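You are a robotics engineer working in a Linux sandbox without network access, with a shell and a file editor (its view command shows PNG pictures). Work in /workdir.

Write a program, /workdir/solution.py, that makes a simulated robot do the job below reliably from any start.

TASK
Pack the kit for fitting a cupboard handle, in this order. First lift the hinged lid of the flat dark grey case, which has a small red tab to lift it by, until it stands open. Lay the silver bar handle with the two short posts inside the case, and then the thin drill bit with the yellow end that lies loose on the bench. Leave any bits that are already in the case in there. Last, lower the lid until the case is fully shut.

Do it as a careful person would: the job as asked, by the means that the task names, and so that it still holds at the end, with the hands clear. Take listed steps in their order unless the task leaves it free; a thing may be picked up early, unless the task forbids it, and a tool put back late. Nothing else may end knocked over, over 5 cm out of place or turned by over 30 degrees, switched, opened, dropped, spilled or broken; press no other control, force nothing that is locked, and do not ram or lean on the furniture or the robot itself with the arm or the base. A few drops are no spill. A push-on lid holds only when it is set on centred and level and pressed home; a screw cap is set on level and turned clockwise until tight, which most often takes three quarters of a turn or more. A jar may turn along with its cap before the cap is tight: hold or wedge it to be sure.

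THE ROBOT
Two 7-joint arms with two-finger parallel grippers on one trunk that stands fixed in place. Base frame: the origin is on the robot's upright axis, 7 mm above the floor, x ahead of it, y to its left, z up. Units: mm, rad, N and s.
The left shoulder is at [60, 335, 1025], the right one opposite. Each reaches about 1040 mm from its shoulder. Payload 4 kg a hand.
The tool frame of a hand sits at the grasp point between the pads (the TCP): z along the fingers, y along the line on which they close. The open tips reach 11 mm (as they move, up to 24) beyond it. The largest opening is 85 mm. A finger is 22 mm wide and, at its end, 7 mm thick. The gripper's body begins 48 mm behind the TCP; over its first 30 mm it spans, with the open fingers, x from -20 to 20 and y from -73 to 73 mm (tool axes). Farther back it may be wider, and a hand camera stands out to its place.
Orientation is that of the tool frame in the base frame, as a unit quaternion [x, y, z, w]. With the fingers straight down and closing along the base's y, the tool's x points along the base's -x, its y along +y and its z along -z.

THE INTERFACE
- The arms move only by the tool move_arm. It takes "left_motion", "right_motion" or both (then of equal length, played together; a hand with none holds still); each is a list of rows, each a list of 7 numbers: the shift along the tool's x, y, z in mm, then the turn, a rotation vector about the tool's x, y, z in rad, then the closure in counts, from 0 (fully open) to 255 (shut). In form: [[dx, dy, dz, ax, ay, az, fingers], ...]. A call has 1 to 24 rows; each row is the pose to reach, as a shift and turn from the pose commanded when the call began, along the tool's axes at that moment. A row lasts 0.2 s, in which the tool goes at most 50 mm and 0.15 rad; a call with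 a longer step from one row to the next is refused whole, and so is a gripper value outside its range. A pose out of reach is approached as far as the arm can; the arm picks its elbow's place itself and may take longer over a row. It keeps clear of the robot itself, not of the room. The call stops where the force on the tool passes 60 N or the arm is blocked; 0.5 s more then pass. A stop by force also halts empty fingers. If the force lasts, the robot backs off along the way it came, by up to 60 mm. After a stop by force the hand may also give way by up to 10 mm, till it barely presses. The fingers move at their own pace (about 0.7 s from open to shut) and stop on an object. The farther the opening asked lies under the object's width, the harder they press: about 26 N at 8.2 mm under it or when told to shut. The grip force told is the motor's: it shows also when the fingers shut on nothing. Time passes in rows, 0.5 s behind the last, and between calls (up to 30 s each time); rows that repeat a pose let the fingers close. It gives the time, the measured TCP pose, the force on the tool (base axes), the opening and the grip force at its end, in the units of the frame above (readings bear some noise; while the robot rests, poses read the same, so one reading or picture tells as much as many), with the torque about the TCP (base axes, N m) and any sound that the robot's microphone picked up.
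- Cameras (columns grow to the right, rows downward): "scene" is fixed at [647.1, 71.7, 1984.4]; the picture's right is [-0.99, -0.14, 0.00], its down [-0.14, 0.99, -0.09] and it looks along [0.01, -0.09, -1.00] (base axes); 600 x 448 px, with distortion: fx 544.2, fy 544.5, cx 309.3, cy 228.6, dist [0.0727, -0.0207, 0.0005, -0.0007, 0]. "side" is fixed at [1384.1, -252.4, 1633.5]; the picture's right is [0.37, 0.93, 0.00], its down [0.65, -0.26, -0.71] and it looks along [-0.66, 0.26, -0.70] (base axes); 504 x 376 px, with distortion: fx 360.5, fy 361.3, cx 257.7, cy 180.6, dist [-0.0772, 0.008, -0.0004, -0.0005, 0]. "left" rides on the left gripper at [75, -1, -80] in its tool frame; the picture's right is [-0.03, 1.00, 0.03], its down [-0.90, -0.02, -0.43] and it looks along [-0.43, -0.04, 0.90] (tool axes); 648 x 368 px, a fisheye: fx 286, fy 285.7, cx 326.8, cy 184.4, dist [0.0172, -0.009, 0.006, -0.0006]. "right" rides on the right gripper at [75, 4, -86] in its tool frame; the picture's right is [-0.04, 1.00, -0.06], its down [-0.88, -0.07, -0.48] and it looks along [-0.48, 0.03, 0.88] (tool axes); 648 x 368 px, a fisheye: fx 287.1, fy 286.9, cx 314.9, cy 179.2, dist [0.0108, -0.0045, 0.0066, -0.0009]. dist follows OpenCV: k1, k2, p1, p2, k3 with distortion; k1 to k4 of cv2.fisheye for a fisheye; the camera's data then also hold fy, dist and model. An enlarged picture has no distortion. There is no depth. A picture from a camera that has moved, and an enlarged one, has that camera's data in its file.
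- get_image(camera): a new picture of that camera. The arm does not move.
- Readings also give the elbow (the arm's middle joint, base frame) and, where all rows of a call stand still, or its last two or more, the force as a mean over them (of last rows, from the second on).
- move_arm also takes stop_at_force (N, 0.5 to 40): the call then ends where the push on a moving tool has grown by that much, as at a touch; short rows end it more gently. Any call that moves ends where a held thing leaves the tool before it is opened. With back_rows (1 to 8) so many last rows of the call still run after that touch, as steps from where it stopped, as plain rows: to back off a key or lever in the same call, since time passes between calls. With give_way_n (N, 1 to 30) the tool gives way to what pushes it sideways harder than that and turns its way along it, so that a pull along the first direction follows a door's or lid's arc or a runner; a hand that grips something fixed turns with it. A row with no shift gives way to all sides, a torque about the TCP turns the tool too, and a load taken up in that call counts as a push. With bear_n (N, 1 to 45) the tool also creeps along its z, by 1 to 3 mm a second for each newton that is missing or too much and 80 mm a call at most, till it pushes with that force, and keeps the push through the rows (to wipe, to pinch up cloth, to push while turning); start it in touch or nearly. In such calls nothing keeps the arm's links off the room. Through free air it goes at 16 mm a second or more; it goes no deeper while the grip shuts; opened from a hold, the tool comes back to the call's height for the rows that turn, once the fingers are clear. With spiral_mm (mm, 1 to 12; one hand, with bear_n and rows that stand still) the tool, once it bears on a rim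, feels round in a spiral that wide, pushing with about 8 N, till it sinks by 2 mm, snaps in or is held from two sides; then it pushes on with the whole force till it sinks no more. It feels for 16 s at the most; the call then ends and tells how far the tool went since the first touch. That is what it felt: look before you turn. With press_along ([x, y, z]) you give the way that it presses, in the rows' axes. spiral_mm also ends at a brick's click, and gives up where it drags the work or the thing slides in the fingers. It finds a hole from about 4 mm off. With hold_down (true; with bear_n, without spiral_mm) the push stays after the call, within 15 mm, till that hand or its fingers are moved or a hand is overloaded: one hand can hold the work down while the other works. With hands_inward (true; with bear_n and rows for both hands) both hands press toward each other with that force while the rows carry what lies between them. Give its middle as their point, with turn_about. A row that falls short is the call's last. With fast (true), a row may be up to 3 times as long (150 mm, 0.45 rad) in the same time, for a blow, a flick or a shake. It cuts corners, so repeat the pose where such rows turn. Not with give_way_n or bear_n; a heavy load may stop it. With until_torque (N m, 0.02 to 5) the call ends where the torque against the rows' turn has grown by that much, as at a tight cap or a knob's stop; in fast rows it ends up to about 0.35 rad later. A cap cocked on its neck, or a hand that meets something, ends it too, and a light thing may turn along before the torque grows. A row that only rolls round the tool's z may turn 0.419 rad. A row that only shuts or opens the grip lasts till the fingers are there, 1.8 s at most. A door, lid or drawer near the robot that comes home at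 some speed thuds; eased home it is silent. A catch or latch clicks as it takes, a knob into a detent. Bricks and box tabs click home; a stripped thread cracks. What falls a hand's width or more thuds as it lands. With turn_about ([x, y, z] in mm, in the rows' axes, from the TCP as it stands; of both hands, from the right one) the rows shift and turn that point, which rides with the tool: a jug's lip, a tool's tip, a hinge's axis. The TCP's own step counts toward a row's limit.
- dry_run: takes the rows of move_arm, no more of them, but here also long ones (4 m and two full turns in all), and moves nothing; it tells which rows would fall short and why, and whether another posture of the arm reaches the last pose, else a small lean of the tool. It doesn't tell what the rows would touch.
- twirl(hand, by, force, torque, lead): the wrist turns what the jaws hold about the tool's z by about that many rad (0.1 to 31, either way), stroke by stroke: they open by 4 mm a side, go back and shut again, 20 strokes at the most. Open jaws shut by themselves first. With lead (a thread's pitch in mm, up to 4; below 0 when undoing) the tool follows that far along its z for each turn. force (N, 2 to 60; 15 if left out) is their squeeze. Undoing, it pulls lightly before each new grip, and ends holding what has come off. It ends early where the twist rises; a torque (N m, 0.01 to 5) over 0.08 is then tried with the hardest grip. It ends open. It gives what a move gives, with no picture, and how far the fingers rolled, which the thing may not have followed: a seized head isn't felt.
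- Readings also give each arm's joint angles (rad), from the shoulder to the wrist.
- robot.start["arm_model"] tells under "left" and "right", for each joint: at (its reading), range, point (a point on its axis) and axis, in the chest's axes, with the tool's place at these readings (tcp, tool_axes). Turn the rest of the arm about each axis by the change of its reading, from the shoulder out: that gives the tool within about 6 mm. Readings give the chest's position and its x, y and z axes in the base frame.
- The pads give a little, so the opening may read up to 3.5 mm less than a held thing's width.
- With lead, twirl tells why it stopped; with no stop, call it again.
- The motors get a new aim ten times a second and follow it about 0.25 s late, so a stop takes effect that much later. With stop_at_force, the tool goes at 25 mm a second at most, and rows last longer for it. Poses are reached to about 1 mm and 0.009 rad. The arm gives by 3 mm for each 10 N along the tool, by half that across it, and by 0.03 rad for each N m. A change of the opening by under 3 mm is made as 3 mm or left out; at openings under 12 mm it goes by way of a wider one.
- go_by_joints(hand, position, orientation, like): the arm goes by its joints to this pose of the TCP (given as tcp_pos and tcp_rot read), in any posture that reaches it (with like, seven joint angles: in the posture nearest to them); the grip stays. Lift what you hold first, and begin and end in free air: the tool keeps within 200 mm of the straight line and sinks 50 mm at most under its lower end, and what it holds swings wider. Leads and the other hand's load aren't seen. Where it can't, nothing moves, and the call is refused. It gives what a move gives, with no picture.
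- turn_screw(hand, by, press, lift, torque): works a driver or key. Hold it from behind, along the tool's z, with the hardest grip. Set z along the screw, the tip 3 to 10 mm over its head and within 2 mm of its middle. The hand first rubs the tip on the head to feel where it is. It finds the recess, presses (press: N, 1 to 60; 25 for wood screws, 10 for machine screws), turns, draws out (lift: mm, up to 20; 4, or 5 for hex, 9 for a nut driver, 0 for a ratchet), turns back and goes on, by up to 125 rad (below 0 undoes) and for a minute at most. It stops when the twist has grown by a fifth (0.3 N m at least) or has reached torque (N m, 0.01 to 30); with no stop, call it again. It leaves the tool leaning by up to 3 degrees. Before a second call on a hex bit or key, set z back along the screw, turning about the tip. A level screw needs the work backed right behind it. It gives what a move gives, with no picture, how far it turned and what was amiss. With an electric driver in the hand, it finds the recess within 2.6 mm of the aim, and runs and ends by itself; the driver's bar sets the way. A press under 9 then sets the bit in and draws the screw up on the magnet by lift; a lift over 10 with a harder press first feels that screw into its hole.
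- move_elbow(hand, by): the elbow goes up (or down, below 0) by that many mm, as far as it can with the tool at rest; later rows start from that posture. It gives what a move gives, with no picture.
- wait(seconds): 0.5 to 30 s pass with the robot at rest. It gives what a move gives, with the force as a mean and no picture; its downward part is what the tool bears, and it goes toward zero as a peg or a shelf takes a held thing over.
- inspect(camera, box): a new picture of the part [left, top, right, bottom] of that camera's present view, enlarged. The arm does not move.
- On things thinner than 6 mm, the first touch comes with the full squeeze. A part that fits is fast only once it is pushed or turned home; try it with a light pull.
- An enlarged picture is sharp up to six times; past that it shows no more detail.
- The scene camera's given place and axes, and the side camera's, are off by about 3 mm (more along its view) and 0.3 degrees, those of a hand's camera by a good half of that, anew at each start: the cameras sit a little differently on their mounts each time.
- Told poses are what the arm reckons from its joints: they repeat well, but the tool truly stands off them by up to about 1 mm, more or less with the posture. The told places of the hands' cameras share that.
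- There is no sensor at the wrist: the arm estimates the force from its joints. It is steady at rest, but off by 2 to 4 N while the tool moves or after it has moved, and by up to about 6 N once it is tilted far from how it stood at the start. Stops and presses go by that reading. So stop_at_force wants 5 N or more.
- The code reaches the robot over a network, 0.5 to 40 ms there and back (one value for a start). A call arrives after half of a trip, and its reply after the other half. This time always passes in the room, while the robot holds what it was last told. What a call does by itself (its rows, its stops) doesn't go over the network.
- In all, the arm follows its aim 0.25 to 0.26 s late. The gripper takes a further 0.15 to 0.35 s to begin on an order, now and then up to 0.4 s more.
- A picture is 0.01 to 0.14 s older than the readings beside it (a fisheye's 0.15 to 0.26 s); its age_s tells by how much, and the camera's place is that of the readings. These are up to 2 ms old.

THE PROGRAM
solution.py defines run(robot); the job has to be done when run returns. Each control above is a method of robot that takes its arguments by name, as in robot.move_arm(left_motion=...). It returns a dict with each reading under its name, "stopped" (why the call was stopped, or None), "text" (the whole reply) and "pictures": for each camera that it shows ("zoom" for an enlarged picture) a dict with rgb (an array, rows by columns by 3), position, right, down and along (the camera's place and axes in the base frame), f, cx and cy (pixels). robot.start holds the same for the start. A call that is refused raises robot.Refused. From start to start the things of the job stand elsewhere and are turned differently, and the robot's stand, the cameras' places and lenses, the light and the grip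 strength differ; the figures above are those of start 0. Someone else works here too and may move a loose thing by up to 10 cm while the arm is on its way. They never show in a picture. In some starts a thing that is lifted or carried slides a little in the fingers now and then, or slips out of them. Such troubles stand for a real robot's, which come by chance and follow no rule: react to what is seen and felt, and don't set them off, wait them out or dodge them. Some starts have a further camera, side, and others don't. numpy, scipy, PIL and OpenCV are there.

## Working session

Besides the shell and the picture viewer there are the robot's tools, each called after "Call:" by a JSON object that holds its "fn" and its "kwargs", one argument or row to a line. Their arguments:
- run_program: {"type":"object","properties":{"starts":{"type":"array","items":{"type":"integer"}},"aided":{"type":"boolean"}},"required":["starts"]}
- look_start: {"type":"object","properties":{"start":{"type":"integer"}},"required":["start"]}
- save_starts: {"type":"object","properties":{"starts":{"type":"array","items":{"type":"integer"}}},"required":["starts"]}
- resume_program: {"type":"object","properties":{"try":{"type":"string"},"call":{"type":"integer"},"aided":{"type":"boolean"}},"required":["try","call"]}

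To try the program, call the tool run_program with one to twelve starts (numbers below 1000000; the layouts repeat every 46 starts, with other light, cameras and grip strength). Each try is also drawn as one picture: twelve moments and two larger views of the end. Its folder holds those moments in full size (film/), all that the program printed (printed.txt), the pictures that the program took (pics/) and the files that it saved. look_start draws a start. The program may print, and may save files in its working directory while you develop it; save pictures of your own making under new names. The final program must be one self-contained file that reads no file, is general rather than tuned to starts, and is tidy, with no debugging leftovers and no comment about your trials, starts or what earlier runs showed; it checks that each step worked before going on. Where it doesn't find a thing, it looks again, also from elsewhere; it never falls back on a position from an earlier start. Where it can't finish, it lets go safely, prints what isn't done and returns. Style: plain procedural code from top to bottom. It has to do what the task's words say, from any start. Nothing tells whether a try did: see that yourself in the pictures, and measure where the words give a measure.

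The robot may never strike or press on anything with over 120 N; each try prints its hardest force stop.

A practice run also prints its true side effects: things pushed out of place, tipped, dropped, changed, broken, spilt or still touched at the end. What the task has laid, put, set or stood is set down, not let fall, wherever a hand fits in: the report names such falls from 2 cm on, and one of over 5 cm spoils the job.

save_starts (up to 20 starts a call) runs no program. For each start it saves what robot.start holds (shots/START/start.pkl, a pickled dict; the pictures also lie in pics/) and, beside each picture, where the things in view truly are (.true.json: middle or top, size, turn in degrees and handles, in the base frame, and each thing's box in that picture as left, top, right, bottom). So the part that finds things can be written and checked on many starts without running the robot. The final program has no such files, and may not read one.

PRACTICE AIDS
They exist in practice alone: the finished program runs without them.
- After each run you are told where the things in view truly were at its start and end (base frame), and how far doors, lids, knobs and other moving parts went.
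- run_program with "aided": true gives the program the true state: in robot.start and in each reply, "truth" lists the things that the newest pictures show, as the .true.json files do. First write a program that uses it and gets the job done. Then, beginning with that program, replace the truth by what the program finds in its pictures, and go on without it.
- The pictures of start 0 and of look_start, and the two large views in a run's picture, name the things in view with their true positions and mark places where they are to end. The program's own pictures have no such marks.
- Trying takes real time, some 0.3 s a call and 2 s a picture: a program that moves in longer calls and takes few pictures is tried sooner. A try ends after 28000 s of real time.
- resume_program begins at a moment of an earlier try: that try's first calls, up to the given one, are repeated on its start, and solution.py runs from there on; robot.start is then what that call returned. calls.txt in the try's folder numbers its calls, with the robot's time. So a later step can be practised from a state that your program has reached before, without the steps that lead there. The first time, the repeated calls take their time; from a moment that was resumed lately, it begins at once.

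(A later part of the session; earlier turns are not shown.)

```bash
cd /workdir; cat src/f_plan.py src/g_move.py
```

```text
# ---------------------------------------------------------------- planning
# A grasp is a tool pose in the frame of the thing that it takes.

PINCH = np.array([CASE_FRONT + 7, 0.0, CASE_RIM])
LAST_PITCHES = np.radians([-23, -28, -34, -42])
CLUTTER_HEIGHT = 45.0
STANDOFF = 70.0
CARRY_HEIGHT = 48.0


def case_gap(balls, case, lid_angle):
    """How far these balls keep from the case and its lid."""
    own = to_own(case[..., None, :], balls[..., :3])
    base = box_distance(own, [-CASE_FRONT, -CASE_END, -50], [CASE_FRONT, CASE_END, CASE_RIM])
    own = lid_point(own, -np.asarray(lid_angle)[..., None])
    lid = box_distance(own, [-CASE_FRONT, -CASE_END, CASE_RIM], [CASE_FRONT, CASE_END, CASE_TOP])
    tab = box_distance(own, [0, -TAB_WIDTH / 2, CASE_RIM], [CASE_FRONT + TAB_LENGTH, TAB_WIDTH / 2, CASE_TOP])
    return (np.min([base, lid, tab], 0) - balls[..., 3]).min(-1)


def bench_gap(job, balls):
    """How far these balls keep from the bench and from what lies about on it."""
    height = balls[..., 2] - job["case"][2]
    tools = np.hypot(read_map(job["to clutter"], balls), np.maximum(height - CLUTTER_HEIGHT, 0))
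    kit = np.hypot(read_map(job["to kit"], balls), np.maximum(height - 16, 0))
    return (np.min([height, tools, kit], 0) - balls[..., 3]).min(-1)


def tab_grasp(pitch, skew, flip):
    """Pinching the shut tab by its sides; a pitch below 0 leans the hand over the lid."""
    level = spin(1, np.pi + pitch)
    outward, inward = -level[..., 0], level[..., 2]
    depth = np.where(pitch < 0, inward @ [TAB_LENGTH, 0, CASE_RIM - CASE_TOP] + 3, 0)
    root = [CASE_FRONT, 0, 0] + np.where(pitch < 0, CASE_TOP, CASE_RIM - 3)[..., None] * UP
    tips = root + (FINGER_HALF_WIDTH + 2) * outward + (depth + TAB_WIDTH / 2 * abs(np.sin(skew)))[..., None] * inward
    rotation = level @ spin(0, skew) @ spin(2, flip)
    grip_line = 10 + TAB_WIDTH / 2 * abs(np.sin(skew))[..., None]
    return tool_pose(rotation, tips - grip_line * inward - (tip_reach(TAB_WIDTH) - grip_line) * rotation[..., 2])


def swung(grasp, lid_angle, last_pitch):
    """The grasp on the tab at another angle of the lid; the tab pivots between the pads as the hand leans."""
    first_pitch = np.arctan2(-grasp[..., 0, 2], -grasp[..., 2, 2])
    turn = spin(1, (last_pitch - first_pitch) * lid_angle / LID_OPEN)
    return tool_pose(turn @ grasp[..., :3, :3], lid_point(PINCH, lid_angle) + apply(turn, grasp[..., :3, 3] - PINCH))


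def brace_grasp(bearing):
    """Shut fingertips against the front wall, under the tab."""
    rotation = spin(2, bearing) @ spin(1, np.radians(180 + 62))
    top_corner = apply(rotation, [FINGER_HALF_WIDTH, 0, tip_reach(0)])
    return tool_pose(rotation, [CASE_FRONT, 0, 26] - top_corner + 7 * abs(np.sin(bearing))[..., None] * [1, 0, 0])


def approach_ease(job, hand, tool):
    return np.minimum(ease(job, hand, tool), ease(job, hand, drawn_back(tool, STANDOFF)))


def strain(room):
    """A cost that grows as the room to a limit shrinks, and is endless beyond it."""
    return np.where(room > 0, 4 * np.maximum(0.25 - room, 0), np.inf)


def lid_options(job, hand, cases):
    """For each pose of the case: the ways to pinch the tab and to brace the wall, and what each costs."""
    angles = np.radians(combinations([-5, -15, -25, -35, -45], [-15, 0, 15], [0, 180]))
    bearings = np.radians(np.arange(-30, 31, 10))
    pinches, braces = tab_grasp(*angles.T), brace_grasp(bearings)
    pinch_cost = strain(approach_ease(job, hand, tool_at(cases[:, None], pinches)))
    pinch_cost += abs(angles[:, 0] + 0.4) + 4 * abs(angles[:, 1])
    pinch_cost[ease(job, hand, tool_at(cases[:, None], swung(pinches, LID_OPEN, LAST_PITCHES[0]))) < 0] = np.inf
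    brace_cost = 2 * abs(bearings)
    for back in (0, 50):
        tool = tool_at(cases[:, None], shifted(braces, [back, 0, 0]))
        clear = bench_gap(job, hand_balls(tool, 0)) > 2
        brace_cost = brace_cost + strain(np.where(clear, ease(job, OTHER[hand], tool), -1)) / 2
    return pinches, pinch_cost, braces, brace_cost


def plan_lid(job, case):
    """Which hand lifts the tab and how, while the other holds the case down against its catch."""
    plans = []
    lid_angles = np.linspace(0, LID_OPEN, 8)
    for hand in HANDS:
        pinches, pinch_cost, braces, brace_cost = lid_options(job, hand, case[None])
        if np.isinf(brace_cost).all():
            continue
        helper = arm_balls(OTHER[hand], posture_for(OTHER[hand], tool_at(case, braces)), 0)
        for i in np.flatnonzero(np.isfinite(pinch_cost[0])):
            apart = ball_gap(arm_balls(hand, posture_for(hand, tool_at(case, pinches[i])), TAB_WIDTH), helper)
            pair_cost = brace_cost[0] + strain((apart - 6) / 100)
            arcs = tool_at(case, swung(pinches[i], lid_angles, LAST_PITCHES[:, None]))
            room = np.minimum(ease(job, hand, arcs).min(1), ease(job, hand, drawn_back(arcs[:, -1], 45)))
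            clear = case_gap(hand_balls(arcs, TAB_WIDTH), case, lid_angles).min(1) > 3
            arc_cost = strain(np.where(clear, room, -1)) + 10 * (LAST_PITCHES - LAST_PITCHES[-1])**2
            plans.append({"cost": pinch_cost[0, i] + pair_cost.min() + arc_cost.min(), "hand": hand, "pinch": pinches[i],
                          "brace": braces[pair_cost.argmin()], "last pitch": LAST_PITCHES[arc_cost.argmin()]})
    return cheapest(plans)


def cheapest(plans):
    return min((p for p in plans if p and np.isfinite(p["cost"])), key=lambda p: p["cost"], default=None)


def pick_options(job, hand, pose):
    """The grasps with which this hand reaches a slim thing that lies along its own x, and what each costs."""
    pitch, skew, flip = np.radians(combinations(np.arange(-50, 51, 10), [-8, 0, 8], [0, 180])).T
    rotation = spin(0, skew) @ spin(1, np.pi + pitch) @ spin(2, flip)
    tips = np.column_stack([-7 * np.clip(2 * pitch, -1, 1), 0 * pitch,
                            FINGER_HALF_WIDTH * abs(np.sin(pitch)) + 14 * abs(np.sin(skew))])
    grasps = tool_pose(rotation, tips - tip_reach(0) * rotation[..., 2])
    tools = tool_at(pose, grasps)
    room = np.minimum(approach_ease(job, hand, tools), ease(job, hand, shifted(tools, CARRY_HEIGHT * UP)))
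    cost = strain(room) + pitch**2 + 5 * abs(skew)
    return grasps[np.isfinite(cost)], cost[np.isfinite(cost)]


def packing_cost(job, cases):
    """For each pose of the case, how hard it is to bring the loose things into its front half."""
    total = np.zeros(len(cases))
    for pose in job["kit"].values():
        best = np.full(len(cases), np.inf)
        for hand in HANDS:
            grasps, cost = pick_options(job, hand, pose)
            if not len(grasps):
                continue
            free = case_gap(hand_balls(tool_at(pose, grasps), 45), cases[:, None], LID_OPEN) > 15
            for yaw in (-np.pi / 2, np.pi / 2):
                inside = tool_at(np.array([35, 0, CASE_FLOOR, yaw]), grasps)
                fits = case_gap(hand_balls(inside, 20), np.zeros(4), LID_OPEN) > -8
                room = ease(job, hand, shifted(tool_at(cases[:, None], inside), CARRY_HEIGHT * UP)) - 0.05
                best = np.minimum(best, (cost + strain(np.where(free & fits, room, -1))).min(1))
        total += np.minimum(best, 8)
    return total


def standing_room(job, cases):
    """How far (mm) the case keeps from the things on the bench and from overhanging it."""
    spots = combinations(np.linspace(-CASE_FRONT, CASE_FRONT, 6), np.linspace(-CASE_END, CASE_END, 9), [0])
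    spots = np.vstack([spots, combinations([CASE_FRONT + 25], [-35, 0, 35], [0])])
    room = np.min([job["to clutter"], job["to kit"], job["to edge"]], 0)
    return read_map(room, to_base(cases[..., None, :], spots)).min(-1)


def ways_between(start, goal, reach):
    """Ways of two straight legs, turning either way round, the shortest first; and their lengths."""
    detours = np.random.default_rng(0).uniform([-reach, -reach, 0, -0.5], [reach, reach, 0, 0.5], (50, 4))
    detours[0] = 0
    turn = wrap(goal[3] - start[3])
    ways = []
    for whole in (turn, turn - np.copysign(2 * np.pi, turn)):
        end = np.r_[goal[:3], start[3] + whole]
        middles = (start + end) / 2 + detours * [1, 1, 1, whole]
        ways.append(np.concatenate([np.linspace(start, middles, 12, False), np.linspace(middles, end, 13)]))
    ways = np.concatenate(ways, 1).swapaxes(0, 1)
    lengths = np.linalg.norm(np.diff(ways, axis=1) * [1, 1, 1, 150], axis=-1).sum(1)
    return ways[np.argsort(lengths)], np.sort(lengths)


def plan_slide(job, way):
    """One grasp on the tab that holds while the shut case slides through these poses."""
    pitch, skew, flip = np.radians(combinations(np.arange(-40, 21, 10), [-15, -8, 0, 8, 15], [0, 180])).T
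    grasps = tab_grasp(pitch, skew, flip)
    tools = tool_at(way[:, None], grasps)
    clear = case_gap(hand_balls(grasps, 70), np.zeros(4), 0.0) > 0
    plans = []
    for hand in HANDS:
        room = np.minimum(ease(job, hand, tools).min(0), approach_ease(job, hand, tools[[0, -1]]).min(0))
        cost = strain(np.where(clear, room, -1)) + 2 * (pitch + 0.15)**2 + 5 * abs(skew)
        plans.append({"cost": cost.min(), "hand": hand, "pinch": grasps[cost.argmin()], "way": way})
    return cheapest(plans)


def plan_way(job, start, goal):
    """A way for the case that touches nothing, with a grasp that lasts along it."""
    ways, lengths = ways_between(start, goal, 120)
    wanted = np.minimum(standing_room(job, np.array([start, goal])), 24)[:, None]
    from_ends = np.linalg.norm((ways[:, None] - ways[:, [0, -1], None]) * [1, 1, 1, 150], axis=-1)
    short = np.minimum((wanted + 0.1 * from_ends).min(1), 24) - standing_room(job, ways)
    costs = lengths / 200 + 0.15 * np.maximum(short.max(1), 0) + np.where(short.max(1) > 10, np.inf, 0)
    for i in np.argsort(costs)[:4]:
        plan = np.isfinite(costs[i]) and plan_slide(job, ways[i])
        if plan:
            return {**plan, "cost": plan["cost"] + costs[i]}
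    return None


def work_places(job):
    """Poses of the case on the free bench at which both hands can work on it, the best first."""
    here = job["case"]
    cases = here + combinations(np.arange(-480, 481, 24), np.arange(-600, 601, 24), [0], np.radians(np.arange(-180, 180, 12)))
    tabs = to_base(cases, PINCH)
    cases = cases[np.all([np.linalg.norm(tabs - SHOULDER[hand], axis=1) < 1000 for hand in HANDS], 0)]
    cases = cases[read_map(job["to edge"], cases) > CASE_FRONT]
    cases = np.vstack([here, cases[standing_room(job, cases) > 22]])
    costs = []
    for hand in HANDS:
        _, pinch_cost, _, brace_cost = lid_options(job, hand, cases)
        costs.append(pinch_cost.min(1) + brace_cost.min(1))
    cost = np.min(costs, 0)
    cases, cost = cases[np.isfinite(cost)], cost[np.isfinite(cost)]
    packing = packing_cost(job, cases)
    travel = np.linalg.norm((cases - here) * [1, 1, 1, 150], axis=1)
    bound = cost + packing + travel / 200 + (travel > 0)
    return [(cases[i], packing[i], bound[i]) for i in np.argsort(bound)]


def plan_work_place(job):
    """Where to work on the case, and how to slide it there unless it can stay."""
    best = None
    for case, packing, bound in work_places(job)[:150]:
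        if best and best["cost"] < bound + 0.3:
            break
        lid = plan_lid(job, case)
        move = lid and ({"cost": -1} if (case == job["case"]).all() else plan_way(job, job["case"], case))
        if move:
            best = cheapest([best, {**move, "cost": move["cost"] + 1 + lid["cost"] + packing}])
    return best


def plan_press(job, points):
    """Shut fingertips on each of these points in turn, leaning no more than the reach needs."""
    lean, flip = np.radians(combinations(np.arange(0, 51, 5), [0, 90, -90])).T
    plans = []
    for hand in HANDS:
        toward = SHOULDER[hand] - points[0]
        rotation = spin(2, np.arctan2(toward[1], toward[0])) @ spin(1, np.pi + lean) @ spin(2, flip)
        corner = np.column_stack([-FINGER_HALF_WIDTH * np.cos(flip), 7 * np.sin(flip), 0 * flip]) * (lean > 0)[:, None]
        tools = tool_pose(rotation, points[:, None] - apply(rotation, corner + [0, 0, tip_reach(0)]))
        room = np.minimum(approach_ease(job, hand, tools), ease(job, hand, shifted(tools, 40 * UP))).min(0)
        clear = case_gap(hand_balls(tools, 0), job["case"], job["lid"]).min(0) > (10 if job["lid"] else 0)
        cost = strain(np.where(clear, room, -1)) + lean + abs(flip)
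        plans.append({"cost": cost.min(), "hand": hand, "tools": tools[:, cost.argmin()]})
    return cheapest(plans)


def plan_view(job, point, distance, along, hands=HANDS):
    """A tool pose from which the hand's camera looks down on a point, its wide side along this yaw."""
    lean, roll = np.radians(combinations(np.arange(0, 61, 10), np.arange(-150, 151, 30))).T
    plans = []
    for hand in hands:
        toward = SHOULDER[hand] - point
        rotation = spin(2, np.arctan2(toward[1], toward[0])) @ spin(1, np.pi + lean) @ spin(2, roll)
        tools = tool_pose(rotation, point - apply(rotation, [30, 0, distance]))
        sight = apply(rotation, unit(np.array([-45, 0, distance + 80])))
        clear = case_gap(hand_balls(tools, 85), job["case"], job["lid"]) > 25
        askew = abs(rotation[..., 1] @ [-np.sin(along), np.cos(along), 0])
        cost = strain(np.where(clear, ease(job, hand, tools), -1)) + 3 * np.arccos(-sight[:, 2]) + askew
        plans.append({"cost": cost.min() + (hand not in job["out"]), "hand": hand, "tool": tools[cost.argmin()]})
    return cheapest(plans)


def spots_in_case(job, name):
    """Places for a thing in the case's frame, the best for each yaw, and how much they rest on its contents."""
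    body = footprint(name)
    fingers = combinations([-12, 0, 12], np.outer([-1, 1], THINGS[name]["width"] / 2 + np.array([3, 9, 15])).ravel(), [0])
    spots, costs = [], []
    for yaw in np.radians(np.arange(0, 360, 15)):
        poses = combinations(np.arange(-48, 49, 3), np.arange(-100, 101, 5), [CASE_FLOOR], [yaw])
        points = to_base(poses[:, None], np.vstack([body, fingers]))[..., :2]
        to_wall = (CASE_INSIDE - abs(points)).min((1, 2))
        under = ndimage.map_coordinates(job["contents"], np.moveaxis((points + CASE_INSIDE) / FINE_CELL, -1, 0), order=1)
        cost = (4 * under[:, :len(body)].mean(1) + 1.5 * under[:, :len(body)].max(1) + 2 * under[:, len(body):].mean(1)
                + strain((to_wall - 3.5) / 30) - 0.004 * poses[:, 0])
        for part in (poses[:, 1] < -30, abs(poses[:, 1]) <= 30, poses[:, 1] > 30):
            best = np.where(part & (poses[:, 0] > -5), cost, np.inf)
            if np.isfinite(best.min()):
                spots.append(poses[best.argmin()])
                costs.append(best.min())
    return np.array(spots), np.array(costs)


def plan_carry(job, name, hand, grasp, goal):
    """A low way over the bench and round the lid; None if there is none."""
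    lifted = np.array([job["kit"][name], goal])
    lifted[:, 2] = job["case"][2] + CARRY_HEIGHT
    ways, lengths = ways_between(*lifted, 220)
    tools = tool_at(ways, grasp)
    load = to_base(ways[:, :, None], footprint(name)[::3] + 8 * UP)
    load = np.concatenate([load, np.full(load.shape[:-1] + (1,), 8.0)], -1)
    gap = case_gap(np.concatenate([hand_balls(tools, 20), load], -2), job["case"], job["lid"])
    over_bench = read_map(job["to edge"], ways)
    cost = (lengths / 300 + strain(np.where(gap.min(1) > 0, ease(job, hand, tools).min(1) + 0.05, -1)) - np.minimum(gap, 12).mean(1)
            + np.maximum(110 - over_bench, 0).mean(1) / 10)
    return ways[cost.argmin()] if np.isfinite(cost.min()) else None


def plan_transfer(job, name):
    """Which hand takes a thing, how, and where it lays it in the case."""
    pose, case = job["kit"][name], job["case"]
    spots, spot_cost = spots_in_case(job, name)
    goals = np.column_stack([to_base(case, spots[:, :3]), case[3] + spots[:, 3]])
    options = []
    for hand in HANDS:
        for grasp, grasp_cost in zip(*pick_options(job, hand, pose)):
            tool = tool_at(pose, grasp)
            if case_gap(hand_balls(np.array([tool, drawn_back(tool, STANDOFF)]), 35), case, LID_OPEN).min() < -6:
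                continue
            tools = tool_at(goals, grasp)
            gap = case_gap(hand_balls(tools, 20), case, LID_OPEN)
            room = np.minimum(approach_ease(job, hand, tools), ease(job, hand, shifted(tools, CARRY_HEIGHT * UP)))
            costs = grasp_cost + spot_cost + strain(room) + strain((gap + 8) / 60)
            options += [(c, hand, grasp, goal) for c, goal in zip(costs, goals) if np.isfinite(c)]
    for cost, hand, grasp, goal in sorted(options, key=lambda option: option[0])[:12]:
        way = plan_carry(job, name, hand, grasp, goal)
        if way is not None:
            return {"cost": cost, "hand": hand, "grasp": grasp, "way": way}
    return None


def plan_draw(job, name):
    """Where fingertips can draw a far thing over free bench, so that a hand can then take it."""
    pose = job["case"] if name == "case" else job["kit"][name]
    length, heading = combinations(np.arange(40, 301, 20), np.radians(np.arange(0, 360, 15))).T
    goals = pose + np.column_stack([np.cos(heading), np.sin(heading), 0 * length, 0 * length]) * length[:, None]
    ways = np.linspace(pose, goals, 12, axis=1)
    if name == "case":
        room = standing_room(job, ways)
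    else:
        points = to_base(ways[:, :, None], footprint(name))
        room = np.min([read_map(job["to clutter"], points), read_map(job["to edge"], points),
                       read_map(kit_distance(job, but=name), points), off_case(job["case"], points) - 20], 0).min(-1)
    plans = []
    for i in np.flatnonzero((room.min(1) >= min(room[0, 0] - 5, 15)) & (room[:, -1] > 25)):
        if name == "case":
            later = plan_slide(job, goals[i:i + 1])
            later = later["cost"] if later else np.inf
            spot = 30 * unit(goals[i, :3] - pose[:3]) + CASE_TOP * UP
        else:
            later = packing_cost({**job, "kit": {name: goals[i]}}, job["case"][None])[0]
            spot = 3 * unit((pose[:3] - goals[i, :3])) + THINGS[name]["width"] * UP
        press = later < 8 and plan_press(job, ways[i, :, :3] + spot)
        if press:
            plans.append({**press, "cost": press["cost"] + 2 * later + length[i] / 150, "goal": goals[i]})
    return cheapest(plans)


# ---------------------------------------------------------------- moving

def call(job, control, **arguments):
    reply = getattr(job["robot"], control)(**arguments)
    job["reading"].update(reply)
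    return reply


def photo(job, camera):
    return call(job, "get_image", camera=camera)["pictures"][camera]


def close_up(job, camera, picture, point):
    """An enlarged picture of what lies round a point, from the fixed camera that took this picture."""
    corners = project(picture, point + combinations([-130, 130], [-130, 130], [0]))
    box = np.clip([corners.min(0), corners.max(0)], 0, picture["rgb"].shape[1::-1])
    if (box[1] - box[0]).min() < 20:
        return picture
    return call(job, "inspect", camera=camera, box=box.ravel().astype(int).tolist())["pictures"]["zoom"]


def reading(job, hand, name):
    return np.array(job["reading"][f"{hand}_{name}"], float)


def tool_now(job, hand):
    return tool_pose(Rotation.from_quat(reading(job, hand, "tcp_rot")).as_matrix(), reading(job, hand, "tcp_pos"))


def posture_now(job, hand):
    return JOINT_SIGNS[hand] * reading(job, hand, "joint angles")


def motion_row(job, hand, start, tool):
    change = np.linalg.inv(start) @ tool
    closure = round(3 * (85 - job["opening"][hand]))
    return np.r_[change[:3, 3], Rotation.from_matrix(change[:3, :3]).as_rotvec(), closure].tolist()


def move(job, hand, tools, step=25.0, **options):
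    """Move in straight lines through these tool poses; False if the robot stopped on the way."""
    path = [tool_now(job, hand)]
    for tool in tools:
        last = path[-1]
        shift, turn = tool[:3, 3] - last[:3, 3], Rotation.from_matrix(last[:3, :3].T @ tool[:3, :3]).as_rotvec()
        count = int(max(np.linalg.norm(shift), 220 * np.linalg.norm(turn)) / step) + 1
        path += [tool_pose(last[:3, :3] @ Rotation.from_rotvec(turn * t).as_matrix(), last[:3, 3] + shift * t)
                 for t in np.linspace(0, 1, count + 1)[1:]]
    for first in range(1, len(path), 24):
        rows = [motion_row(job, hand, path[first - 1], tool) for tool in path[first:first + 24]]
        if call(job, "move_arm", **{f"{hand}_motion": rows}, **options)["stopped"]:
            return False
    return True


def nudge(job, shifts, count=1):
    """Shift the aims of one hand or both, together."""
    motions = {}
    for hand, shift in shifts.items():
        tool = tool_now(job, hand)
        motions[f"{hand}_motion"] = [motion_row(job, hand, tool, shifted(tool, shift * t))
                                     for t in np.linspace(0, 1, count + 1)[1:]]
    return not call(job, "move_arm", **motions)["stopped"]


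def grip(job, hand, opening):
    """Ask for an opening; gives the one that the fingers reached."""
    if opening != job["opening"][hand]:
        job["opening"][hand] = opening
        nudge(job, {hand: np.zeros(3)})
    return reading(job, hand, "opening")


def swing_joints(job, hand, goal, splits=3):
    """Go to a posture by the joints, in shorter stages where the robot refuses a long one."""
    tool = arm_places(hand, goal)[2]
    try:
        return not call(job, "go_by_joints", hand=hand, position=tool[:3, 3].tolist(),
                        orientation=Rotation.from_matrix(tool[:3, :3]).as_quat().tolist(),
                        like=(JOINT_SIGNS[hand] * goal).tolist())["stopped"]
    except job["robot"].Refused:
        if not splits:
            return move(job, hand, [tool])
    middle = (posture_now(job, hand) + goal) / 2
    return swing_joints(job, hand, middle, splits - 1) and swing_joints(job, hand, goal, splits - 1)


def fly(job, hand, goal):
    """Take an empty hand through free air to a posture, raising the arm as far as that needs."""
    start = posture_now(job, hand)
    other = arm_balls(OTHER[hand], posture_now(job, OTHER[hand]), 60)
    opening = job["opening"][hand]
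    routes = []
    for first, last in combinations([0, 0.15, 0.35, 0.6], [0, 0.15, 0.35, 0.6]):
        raised = [q - by * np.eye(7)[1] for q, by in ((start, first), (goal, last)) if by and q[1] - by > -0.3]
        stops = [start, *raised, goal]
        path = np.vstack([np.linspace(a, b, 25) for a, b in zip(stops, stops[1:])])
        tools = arm_places(hand, path)[2]
        tips = np.stack([tools @ [0, s * (opening / 2 + 5), 10, 1] for s in (-1, 1)], 1) * [1, 1, 1, 16]
        balls = np.concatenate([arm_balls(hand, path, opening), tips], 1)
        gap = np.min([case_gap(balls, job["case"], job["lid"]), bench_gap(job, balls), ball_gap(balls, other)], 0)
        from_ends = np.linalg.norm(tools[:, None, :3, 3] - tools[[0, -1], :3, 3], axis=-1)
        wanted = np.minimum((gap[[0, -1]] - 5 + 0.1 * from_ends).min(1), 40)
        routes.append({"cost": max((wanted - gap).max(), 0) + 3 * len(raised) + 5 * (first + last), "stops": stops[1:]})
    return all(swing_joints(job, hand, stop) for stop in cheapest(routes)["stops"])


def park(job, hand):
    """Fold an arm up beside its shoulder, clear of the work."""
    if hand in job["out"]:
        go = fly if "to clutter" in job else swing_joints
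        go(job, hand, np.array([job["rest"][hand], -0.2, 0, 1.65, 0, 1.65, 0]))
        job["out"].discard(hand)


def reach_out(job, hand, tool, opening, alone=True):
    if alone:
        park(job, OTHER[hand])
    job["out"].add(hand)
    arrived = fly(job, hand, posture_for(hand, tool))
    grip(job, hand, opening)
    return arrived


def touch_down(job, hand, tool, above, below):
    """Lower the tool onto something near this pose; gives how far over the pose it touched, or None."""
    move(job, hand, [shifted(tool, above * UP)], step=15)
    if move(job, hand, [shifted(tool, -below * UP)], step=3, stop_at_force=7):
        return None
    return tool_now(job, hand)[2, 3] - tool[2, 3]
```

```bash
cd /workdir; cat src/h_job.py; cat dev/tail.py dev/build.sh dev/lg.sh dev/vw.py dev/ed.py
```

```text
# ---------------------------------------------------------------- looking for things

def bearing_of(hand, point):
    return np.arctan2(point[1] - SHOULDER[hand][1], point[0] - SHOULDER[hand][0])


def widen_sector(job, hand, point):
    job["sector"][hand] = max(job["sector"].get(hand, -np.pi), OUTWARD[hand] * bearing_of(hand, point))


def note_places(job):
    """Bring up to date what follows from the places of the things."""
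    job["to kit"] = kit_distance(job)
    for hand in HANDS:
        for pose in (job["case"], *job["kit"].values()):
            widen_sector(job, hand, pose)


def look_for_case(job, heights):
    """Look for the shut case with one camera after the other, the arms out of the way."""
    for hand in HANDS:
        park(job, hand)
    for camera in (*job["fixed cameras"], *HANDS):
        case = search_case(photo(job, camera), heights)
        if case is not None:
            return case
    return None


def check_case(job, hand):
    """Measure the shut case with this hand's camera; False if it isn't about where it was taken to be."""
    picture, before = photo(job, hand), job["case"]
    case = fit_case([picture], before, 0.0, (8, 4, 1.5))
    log('match', case_match(picture, case))
    in_view = case_match(picture, case).min() > 0.2
    if not in_view:
        case = look_for_case(job, before[2:3])
    if case is not None:
        job["case"] = case
        note_places(job)
    return in_view and pose_distance(case, before) < 25


def see_thing(job, picture, name, near, radius):
    """Note where a loose thing lies, if this picture shows it near the point."""
    found = match_thing(job, picture, name, np.r_[near[:2], job["case"][2]], radius)
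    log('see', name, [(round(float(m), 2), p * [1, 1, 1, 57.3]) for m, p in found[:2]])
    if not found or found[0][0] < 0.5:
        return False
    job["kit"][name] = found[0][1]
    note_places(job)
    return True


def look_for_thing(job, name):
    """Look over the bench with the fixed cameras, and failing that with a hand's camera from place to place."""
    for hand in HANDS:
        park(job, hand)
    for camera in job["fixed cameras"]:
        picture = photo(job, camera)
        for _, guess in match_thing(job, picture, name, job["case"], 700):
            if see_thing(job, close_up(job, camera, picture, guess[:3]), name, guess, 30):
                return True
    for point in job["case"][:3] + combinations([0, -200, 200], [0, -250, 250, -500, 500], [0]):
        plan = read_map(job["to edge"], point) > 0 and plan_view(job, point, 220, np.pi / 2)
        if plan and reach_out(job, plan["hand"], plan["tool"], 85):
            if see_thing(job, photo(job, plan["hand"]), name, point, 250):
                return True
    return False


def survey(job):
    """Find the case, the free part of the bench and the two things to pack."""
    hand_views = [job["reading"]["pictures"][hand] for hand in HANDS]
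    for hand in HANDS:
        job["rest"][hand] = bearing_of(hand, reading(job, hand, "tcp_pos"))
        widen_sector(job, hand, reading(job, hand, "tcp_pos"))
    case = look_for_case(job, np.arange(700, 1001, 50))
    if case is None:
        return False
    pictures = [photo(job, camera) for camera in job["fixed cameras"]] + hand_views
    job["case"] = fit_case(pictures, case, 0.0, (10, 5, 2.5), free_height=True)
    top, bare = bare_bench(pictures, job["case"])
    bench = map_points(job["case"][2])[top]
    for hand in HANDS:
        widen_sector(job, hand, bench[np.linalg.norm(bench - SHOULDER[hand], axis=1).argmin()])
    job["to edge"] = ndimage.distance_transform_edt(ndimage.binary_dilation(top, iterations=5)) * CELL
    job["to clutter"] = ndimage.distance_transform_edt(~top | bare) * CELL
    note_places(job)
    if not all(look_for_thing(job, name) for name in THINGS):
        return False
    job["to clutter"] = ndimage.distance_transform_edt(~top | bare | (job["to kit"] < 30)) * CELL
    for hand in HANDS:
        job["rest"][hand] = np.median([0, job["rest"][hand], OUTWARD[hand] * job["sector"][hand]])
    return True


def look_into_case(job):
    """Look down into the open case; note where it stands and what it holds."""
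    plan = plan_view(job, job["case"][:3], 170, job["case"][3] + np.pi / 2)
    if plan and reach_out(job, plan["hand"], plan["tool"], 85):
        picture = photo(job, plan["hand"])
        case = fit_case([picture], job["case"], LID_OPEN, (10, 5, 1.5))
        log('match', case_match(picture, case, LID_OPEN))
        if case_match(picture, case, LID_OPEN)[0] > 0.3:
            job["case"], job["contents"] = case, case_contents(picture, case)
            return picture
    return None


def feel_height(job):
    """Touch the lid, which tells the height of the bench."""
    for _ in range(3):
        plan = plan_press(job, to_base(job["case"], [[0, 0, CASE_TOP]]))
        if not plan:
            return False
        hand, tool = plan["hand"], plan["tools"][0]
        reach_out(job, hand, drawn_back(tool, STANDOFF), 0)
        over = touch_down(job, hand, tool, 20, 20)
        move(job, hand, [drawn_back(tool, STANDOFF)])
        if over is not None:
            for pose in (job["case"], *job["kit"].values()):
                pose[2] += over
            return True
        grip(job, hand, 85)
        check_case(job, hand)
    return False


# ---------------------------------------------------------------- moving the case

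def let_go(job, hand, back=STANDOFF):
    grip(job, hand, min(reading(job, hand, "opening") + 18, 85))
    move(job, hand, [drawn_back(tool_now(job, hand), back)], step=15)


def pinch_tab(job, hand, tool, outward):
    """Put the fingers down beside the tab, draw them up against the lid's edge and shut them."""
    grip(job, hand, 62)
    beside = shifted(tool, 7 * outward)
    move(job, hand, [drawn_back(beside, 28)])
    if move(job, hand, [drawn_back(beside, -3), drawn_back(shifted(tool, -3 * outward), -3), tool], step=4, stop_at_force=12):
        if abs(grip(job, hand, 0) - TAB_WIDTH) < 7:
            return True
    grip(job, hand, 62)
    let_go(job, hand)
    return False


def take_shut_tab(job, hand, pinch):
    """Take the tab of the shut case, which gives way a little and so comes to stand square to the fingers."""
    reach_out(job, hand, drawn_back(tool_at(job["case"], pinch), STANDOFF), 85)
    if not check_case(job, hand):
        return False
    job.setdefault("home", job["case"].copy())
    front = apply(spin(2, job["case"][3]), [1, 0, 0])
    job["case"][:3] -= 2 * front
    return pinch_tab(job, hand, tool_at(job["case"], pinch), front)


def slide_case(job, plan):
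    """Slide the shut case over the bench by its tab."""
    hand, way = plan["hand"], plan["way"]
    if not take_shut_tab(job, hand, plan["pinch"]):
        return False
    error = job["case"] - way[0]
    way = way + np.outer(np.linspace(1, 0, len(way)), np.r_[error[:3], wrap(error[3])])
    way[:, 2] = job["case"][2]
    arrived = move(job, hand, tool_at(way, plan["pinch"]), step=12)
    held = tool_now(job, hand) @ np.linalg.inv(plan["pinch"])
    job["case"] = np.r_[held[:2, 3], way[0, 2], np.arctan2(held[1, 0], held[0, 0])]
    let_go(job, hand)
    return arrived


def draw_along(job, plan):
    """Set the shut fingertips on a thing and draw it over the bench."""
    hand, tools = plan["hand"], plan["tools"]
    reach_out(job, hand, drawn_back(tools[0], STANDOFF), 0)
    over = touch_down(job, hand, tools[0], 12, 9)
    if over is not None:
        down = (-UP @ tools[0, :3, :3]).tolist()
        move(job, hand, [tool_now(job, hand), *shifted(tools[1:], over * UP)], step=8, bear_n=12, press_along=down)
    tool = tool_now(job, hand)
    move(job, hand, [shifted(tool, 20 * UP), drawn_back(tool, STANDOFF + 10)], step=15)
    grip(job, hand, 85)
    return over is not None


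def bring_case_near(job):
    """Slide the case to where both hands can work on it, unless they can as it stands; gives the plan for the lid."""
    for _ in range(6):
        plan = job["trail"][-1:] == ["slid"] and plan_lid(job, job["case"])
        if plan:
            return plan
        plan = plan_work_place(job)
        if plan and "way" not in plan:
            return plan_lid(job, job["case"])
        if plan:
            if slide_case(job, plan):
                job["trail"].append("slid")
                job["stops"].append(plan["way"][0])
            continue
        plan = plan_draw(job, "case")
        if not plan:
            return None
        job.setdefault("home", job["case"].copy())
        if draw_along(job, plan):
            job["case"] = plan["goal"]
        check_case(job, plan["hand"])
    return None


def put_case_back(job):
    """Return the shut case to where it stood: by its tab as far as that reaches, then with the fingertips."""
    for _ in range(6):
        hand = next(iter(job["out"]), None)
        if hand:
            grip(job, hand, 85)
            check_case(job, hand)
        case, home = job["case"], job["home"]
        if pose_distance(case, home) < 22:
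            return True
        goals = [goal for goal in (home, *job["stops"]) if pose_distance(goal, home) < pose_distance(case, home) - 20]
        plan = next(filter(None, (plan_way(job, case, goal) for goal in goals)), None)
        if plan:
            slide_case(job, plan)
            continue
        ahead = unit(home[:3] - case[:3])
        plan = cheapest([plan_press(job, np.linspace(case[:3], home[:3] + 8 * ahead, 12) + by * ahead + CASE_TOP * UP)
                         for by in (15, 25)])
        if not plan:
            return False
        if draw_along(job, plan):
            job["case"] = np.r_[home[:3], case[3]]
    return False


# ---------------------------------------------------------------- the lid

def release_catch(job, hand):
    """Lift the pinched tab while the other hand's fingertips hold the front wall down by friction."""
    helper = OTHER[hand]
    front = apply(spin(2, job["case"][3]), [1, 0, 0])
    rest = {h: (reading(job, h, "tcp_pos"), reading(job, h, "force")) for h in HANDS}
    spent = {h: np.zeros(3) for h in HANDS}
    released = False
    for _ in range(40):
        moved = {h: reading(job, h, "tcp_pos") - rest[h][0] for h in HANDS}
        lift = (rest[hand][1] - reading(job, hand, "force"))[2]
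        push = (reading(job, helper, "force") - rest[helper][1]) @ front
        log('lift %.1f push %.1f' % (lift, push), moved[hand], moved[helper], reading(job, helper, "force") - rest[helper][1])
        released = moved[hand][2] > 13 and lift < 6 and push > 10
        if released or moved[hand][2] > 26 or lift > 45:
            break
        pull = np.clip(0.5 * (np.clip(9 + lift, 18, 45) - push), -2, 5)
        shifts = {hand: 0.9 * pull * front + (2.5 if push > 12 else 0) * UP,
                  helper: np.clip(-0.8 * (moved[helper] + 5 * front), -6, 6) - 0.4 * pull * front}
        if not nudge(job, shifts):
            return False
        spent = {h: spent[h] + shifts[h] for h in HANDS}
    nudge(job, {hand: 18 * released * UP - spent[hand], helper: -spent[helper]}, 6)
    return released


def lid_arc(job, plan, degrees):
    return tool_at(job["case"], swung(plan["pinch"], np.radians(degrees), plan["last pitch"]))


def lift_shut_lid(job, plan):
    """Take the tab, undo the catch with the other hand's help and swing the lid up."""
    hand, helper = plan["hand"], OTHER[plan["hand"]]
    if not take_shut_tab(job, hand, plan["pinch"]):
        return False
    near, far = (tool_at(job["case"], shifted(plan["brace"], [by, 0, 0])) for by in (5, 50))
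    nudge(job, {hand: 5 * UP})
    reach_out(job, helper, shifted(far, 40 * UP), 0, alone=False)
    move(job, helper, [far], step=15)
    released = move(job, helper, [near], step=5, stop_at_force=12) and release_catch(job, hand)
    move(job, helper, [far, shifted(far, 40 * UP)], step=12)
    if released:
        grip(job, hand, TAB_WIDTH - 5)
        released = move(job, hand, lid_arc(job, plan, np.r_[8:21:4]), step=15)
        log('flat', case_match(photo(job, helper), job["case"], np.radians(20)))
    park(job, helper)
    if released:
        move(job, hand, lid_arc(job, plan, np.r_[24:97:4, 98, 99]), step=15)
        job["lid"] = LID_OPEN
    let_go(job, hand, 45)
    return released


def take_standing_tab(job, plan, degrees):
    tool = lid_arc(job, plan, degrees)
    reach_out(job, plan["hand"], drawn_back(tool, 45), 62)
    outward = apply(spin(2, job["case"][3]) @ spin(1, plan["last pitch"]), [1, 0, 0])
    if not pinch_tab(job, plan["hand"], shifted(tool, -1.5 * outward), outward):
        return False
    grip(job, plan["hand"], TAB_WIDTH - 5)
    return True


def see_lid(job, hand):
    """The lid's angle in degrees, from where this hand's camera shows the tab; 0 if it doesn't show."""
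    picture, angles = photo(job, hand), np.arange(50, 103)
    match = [case_contrast(picture, job["case"][None], np.radians(angle), 4)[1, 0] for angle in angles]
    log('lid seen', angles[np.argmax(match)], max(match))
    return angles[np.argmax(match)] if max(match) > 0.4 else 0


def open_lid(job):
    for _ in range(5):
        plan = job["lifting"] = bring_case_near(job)
        if not plan:
            return False
        if not lift_shut_lid(job, plan):
            continue
        for _ in range(3):
            if see_lid(job, plan["hand"]) > 94:
                return look_into_case(job) is not None
            call(job, "wait", seconds=15)
            degrees = see_lid(job, plan["hand"])
            if not degrees:
                break
            if degrees <= 94 and take_standing_tab(job, plan, degrees):
                move(job, plan["hand"], lid_arc(job, plan, np.r_[degrees:99:3, 99]), step=15)
                let_go(job, plan["hand"], 45)
        job["lid"] = 0.0
    return False


def press_lid(job):
    """Press the lid home near its front edge, and feel that it lies flush."""
    for x in (CASE_FRONT - 18, 30, 0):
        plan = plan_press(job, to_base(job["case"], [[x, 0, CASE_TOP]]))
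        if plan:
            break
    else:
        return False
    hand, tool = plan["hand"], plan["tools"][0]
    reach_out(job, hand, drawn_back(tool, STANDOFF), 0)
    over = touch_down(job, hand, tool, 20, 10)
    for force in (20, 32, 45):
        if over is None or over < 1.5:
            break
        move(job, hand, [tool_now(job, hand)] * 6, bear_n=force, press_along=(-UP @ tool[:3, :3]).tolist())
        log('pressed', over, tool_now(job, hand)[2, 3] - tool[2, 3])
        over = touch_down(job, hand, tool, 20, 10)
    log('flush', over)
    move(job, hand, [drawn_back(tool, STANDOFF + 20)], step=15)
    return over is not None and over < 1.5


def shut_lid(job):
    plan = job["lifting"]
    hand = plan["hand"]
    for _ in range(4):
        reach_out(job, hand, drawn_back(lid_arc(job, plan, 100), 45), 62)
        degrees = see_lid(job, hand)
        if not degrees:
            break
        degrees = 100 if degrees > 94 else degrees
        if take_standing_tab(job, plan, degrees):
            lowered = move(job, hand, lid_arc(job, plan, np.r_[degrees:10:-4, 10:2:-1.5]), step=15)
            let_go(job, hand)
            if lowered:
                break
            call(job, "wait", seconds=15)
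        else:
            look_into_case(job)
    else:
        return False
    job["lid"] = 0.0
    check_case(job, hand)
    return press_lid(job)


# ---------------------------------------------------------------- packing

def look_at_thing(job, name, hand):
    """Measure a loose thing with this hand's camera, or else look for it; False if it can't be found."""
    return see_thing(job, photo(job, hand), name, job["kit"][name], 130) or look_for_thing(job, name)


def carry_into_case(job, name, plan):
    """Take a thing, carry it low over the rim and set it down; True if it stayed in the fingers till then."""
    hand, width = plan["hand"], THINGS[name]["width"]
    tool, way = tool_at(job["kit"][name], plan["grasp"]), tool_at(plan["way"], plan["grasp"])
    grip(job, hand, width + 24)
    move(job, hand, [shifted(tool, 20 * UP)], step=15)
    move(job, hand, [shifted(tool, 1 * UP)], step=4, stop_at_force=8)
    held = (width - 5 < grip(job, hand, 0) < width + 8 and move(job, hand, [shifted(tool, CARRY_HEIGHT * UP)], step=12)
            and move(job, hand, way[1:]))
    if held:
        photo(job, hand)
        over = touch_down(job, hand, shifted(way[-1], (CASE_FLOOR - CARRY_HEIGHT) * UP), CARRY_HEIGHT - CASE_FLOOR, 3)
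        log('laid', over, reading(job, hand, "force"))
        held = reading(job, hand, "opening") > width - 5
    grip(job, hand, width + 8)
    left_at = tool_now(job, hand) @ np.linalg.inv(plan["grasp"])
    job["kit"][name] = np.r_[left_at[:2, 3], job["case"][2], np.arctan2(left_at[1, 0], left_at[0, 0])]
    move(job, hand, [drawn_back(tool_now(job, hand), STANDOFF)], step=12)
    grip(job, hand, 85)
    return held


def pack(job, name):
    for _ in range(10):
        before = job["kit"][name]
        transfer = plan_transfer(job, name)
        plan = transfer or plan_draw(job, name)
        if not plan:
            return False
        hand = plan["hand"]
        tool = tool_at(before, plan["grasp"]) if transfer else plan["tools"][0]
        reach_out(job, hand, drawn_back(tool, STANDOFF), 85)
        if not look_at_thing(job, name, hand):
            return False
        if hand not in job["out"] or pose_distance(job["kit"][name], before) > 25:
            continue
        if transfer:
            carry_into_case(job, name, plan)
        else:
            plan["tools"] = shifted(plan["tools"], (job["kit"][name] - before)[:3])
            if draw_along(job, plan):
                job["kit"][name] = plan["goal"]
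        if off_case(job["case"], job["kit"][name][:3]) < 30:
            picture = look_into_case(job)
            found = picture is not None and see_thing(job, picture, name, job["kit"][name], 130)
            found = True
        else:
            found = look_at_thing(job, name, hand)
        if not found:
            return False
        if lies_inside(job["case"], name, job["kit"][name]):
            del job["kit"][name]
            note_places(job)
            return True
    return False


def run(robot):
    job = {"robot": robot, "reading": dict(robot.start), "opening": dict.fromkeys(HANDS, 85), "out": set(HANDS),
           "fixed cameras": [camera for camera in ("scene", "side") if camera in robot.start["pictures"]],
           "lid": 0.0, "kit": {}, "rest": {}, "sector": {}, "trail": [], "stops": []}
    steps = [("survey", survey), ("feel", feel_height), ("open", open_lid), ("handle", lambda j: pack(j, "handle")),
             ("bit", lambda j: pack(j, "bit")), ("shut", shut_lid), ("back", put_case_back)]
    for name, step in steps:
        log('=== STEP', name)
        if not step(job):
            print("not done:", name)
            break
    for hand in HANDS:
        park(job, hand)

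# ---- development instrumentation
import pickle as _pk, time as _time
np.set_printoptions(precision=1, suppress=True, linewidth=220)
_D = {"n": 0, "truth": {}, "step": "", "calls": 0}
def log(*a):
    if a and a[0] == '=== STEP': _D["step"] = a[1]
    with open('log.txt', 'a') as f: print(*a, file=f)
def _tcase():
    T = _D["truth"]; C = T.get('bit case'); L = T.get('bit case lid')
    if not C or not L: return None
    c = np.array(C['top']) if 'top' in C else np.array(C['centre']) - [0, 0, 14]; f = c - np.array(L['pivot']); y0 = np.arctan2(f[1], f[0]); y = np.radians(C['yaw'] + 90)
    if abs(wrap(y - y0)) > 1.5: y = wrap(y + np.pi)
    return np.array([c[0], c[1], c[2] - 4, y])
def _tthing(name, things=None):
    things = things or _D["all"]
    if name == 'handle':
        t = [t for t in things if t['name'] == 'bar handle']
        if not t: return None
        t = t[0]; p = np.array([*t['centre'][:2], t['foot_top_z'][0], np.radians(t['yaw'])]); p[:3] = to_base(p, [0, -(t['size'][1] - t['size'][2]) / 2, 0]); return p
    t = [t for t in things if t['name'] == 'drill bit']
    if not t: return None
    c = _tcase()
    t = [t for t in t if all(np.linalg.norm(to_own(c, np.array(t['centre']))[:2] - o) > 6 for o in _D.get('old', []))]
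    if not t: return None
    if _D['step'] == 'open': _D['old'] = _D.get('old', []) + [to_own(c, np.array(u['centre']))[:2] for u in t if off_case(c, np.array(u['centre'])) < 0]
    t = max(t, key=lambda t: off_case(c, np.array(t['centre']))); p = np.array([*t['centre'][:2], t['foot_top_z'][0], np.radians(t['yaw'])]); p[:3] = to_base(p, [-43, 0, 0]); return p
def _take(reply):
    if reply.get('truth') and reply.get('pictures'):
        _D["all"] = reply['truth']; _D["truth"].update({t['name']: t for t in reply['truth']})
_call = call
def call(job, control, **a):
    if not _D["calls"]: _D["t0"] = _time.time()
    _D["calls"] += 1
    hs = [a['hand']] if 'hand' in a else [h for h in HANDS if h + '_motion' in a]
    try: r = _call(job, control, **a)
    except job["robot"].Refused as e:
        log('  REFUSED', control, hs, e); raise
    _take(r)
    notes = [l for l in r['text'].split('\n') if l and not l.startswith(('left_', 'right_', 'chest', 'time', 'left joints', 'right joints'))]
    if r.get('pictures'):
        _D["n"] += 1
        for c, p in r['pictures'].items():
            _pk.dump({'picture': p, 'truth': r.get('truth'), 'step': _D["step"], 'camera': c, 'case': job.get('case'), 'kit': dict(job['kit']), 'lid': job['lid'], 'opening': dict(job['opening'])}, open('view%02d.pkl' % _D["n"], 'wb'))
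        T = _D["truth"]; dg = lambda p: None if p is None else (p * [1, 1, 1, 57.3])
        log('  PIC', _D["n"], a['camera'], 'T case', dg(_tcase()), 'lid', T.get('bit case lid', {}).get('now'), 'H', dg(_tthing('handle')), 'B', dg(_tthing('bit')))
        if 'to clutter' in job and _D["step"] != 'survey' and not _D.get('maps'):
            _D['maps'] = 1; _pk.dump({k: (job[k].astype(np.float16) if k.startswith('to') else job[k]) for k in ('to clutter', 'to edge', 'sector', 'rest')}, open('maps.pkl', 'wb'))
    for h in hs:
        extra = {k: v for k, v in a.items() if k in ('stop_at_force', 'bear_n')}
        q = posture_now(job, h)
        if control == 'go_by_joints': extra = {'dq': round(float(abs(reading(job, h, 'joint angles') - a['like']).max()), 2)}
        log('  %d %s %s n%d t%.0f' % (_D["calls"], control[:4], h[0], len(a.get(h + '_motion', [])), r['time_s']), reading(job, h, 'tcp_pos'), 'F', reading(job, h, 'force'), 'w', r[h + '_opening'], r[h + '_finger_force'], 'q', q, extra or '', notes or '')
    return r
def _wrapf(name):
    f = globals()[name]
    def g(job, *a, **k):
        t = _time.time(); r = f(job, *a, **k)
        if name.startswith('plan'):
            log(name, [x for x in a if isinstance(x, str)], r and {k: (round(float(v), 2) if np.ndim(v) == 0 and not isinstance(v, str) else v if isinstance(v, str) else (v[-1] * [1, 1, 1, 57.3] if k == 'way' else v * [1, 1, 1, 57.3] if k == 'goal' else np.round(np.reshape(v, (-1, 4, 4))[0, :3, 2], 2).tolist())) for k, v in r.items()}, '%.1fs' % (_time.time() - t))
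        else: log(name, [x for x in a if isinstance(x, str)], '->', r if not isinstance(r, dict) else '', 'case', job['case'] * [1, 1, 1, 57.3] if job.get('case') is not None else None, 'real %.0f' % (_time.time() - _D.get('t0', t)))
        return r
    globals()[name] = g
for _n in ('plan_work_place', 'plan_transfer', 'plan_draw', 'check_case', 'feel_height', 'take_shut_tab', 'take_standing_tab', 'carry_into_case', 'press_lid', 'slide_case', 'release_catch', 'survey', 'draw_along', 'put_case_back', 'look_into_case'): _wrapf(_n)
_run = run
def run(robot):
    _D.clear(); _D.update({"n": 0, "truth": {}, "step": "", "calls": 0, "all": []}); _take(robot.start); _run(robot)
#!/bin/bash
cd /workdir; cat src/[a-y]_*.py "$@" > solution.py; python3 -c "import ast;ast.parse(open('solution.py').read())"; wc -l solution.py
#!/bin/bash
# compact log: lg.sh dir [from] [to]
sed -e 's/ q \[[^]]*\]//' -e 's/the force on the tool changed by as much as was asked.*/TOUCH/' -e "s/{'stop_at_force': \([0-9]*\)}/saf\1/" -e 's/  */ /g' -e "s/{'dq': 0.0[0-9]*}//" -e 's/\["stopped in row/[row/' $1/log.txt | sed -n "${2:-1},${3:-9999}p" | cut -c1-${W:-170}
import sys,pickle,cv2,numpy as np
from mont import mont
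from PIL import Image
d=sys.argv[1]; ims=[pickle.load(open(f'{d}/view{int(n):02d}.pkl','rb'))['picture']['rgb'] for n in sys.argv[2:]]
H=max(i.shape[0] for i in ims); W=max(i.shape[1] for i in ims)
ims=[np.pad(i,((0,H-i.shape[0]),(0,W-i.shape[1]),(0,0))) for i in ims]
if len(ims)%2: ims.append(0*ims[0])
Image.fromarray(np.vstack([np.hstack(ims[i:i+2]) for i in range(0,len(ims),2)])).save('/workdir/dev/m0.png')
def sub(f,a,b,n=1):
    f='/workdir/'+f; s=open(f).read(); assert a in s,(f,a); open(f,'w').write(s.replace(a,b) if n==0 else s.replace(a,b,n))
def cut(f,a,b,new):
    f='/workdir/'+f; s=open(f).read(); i=s.index(a); j=s.index(b,i+1) if b else len(s); open(f,'w').write(s[:i]+new+s[j:])
```

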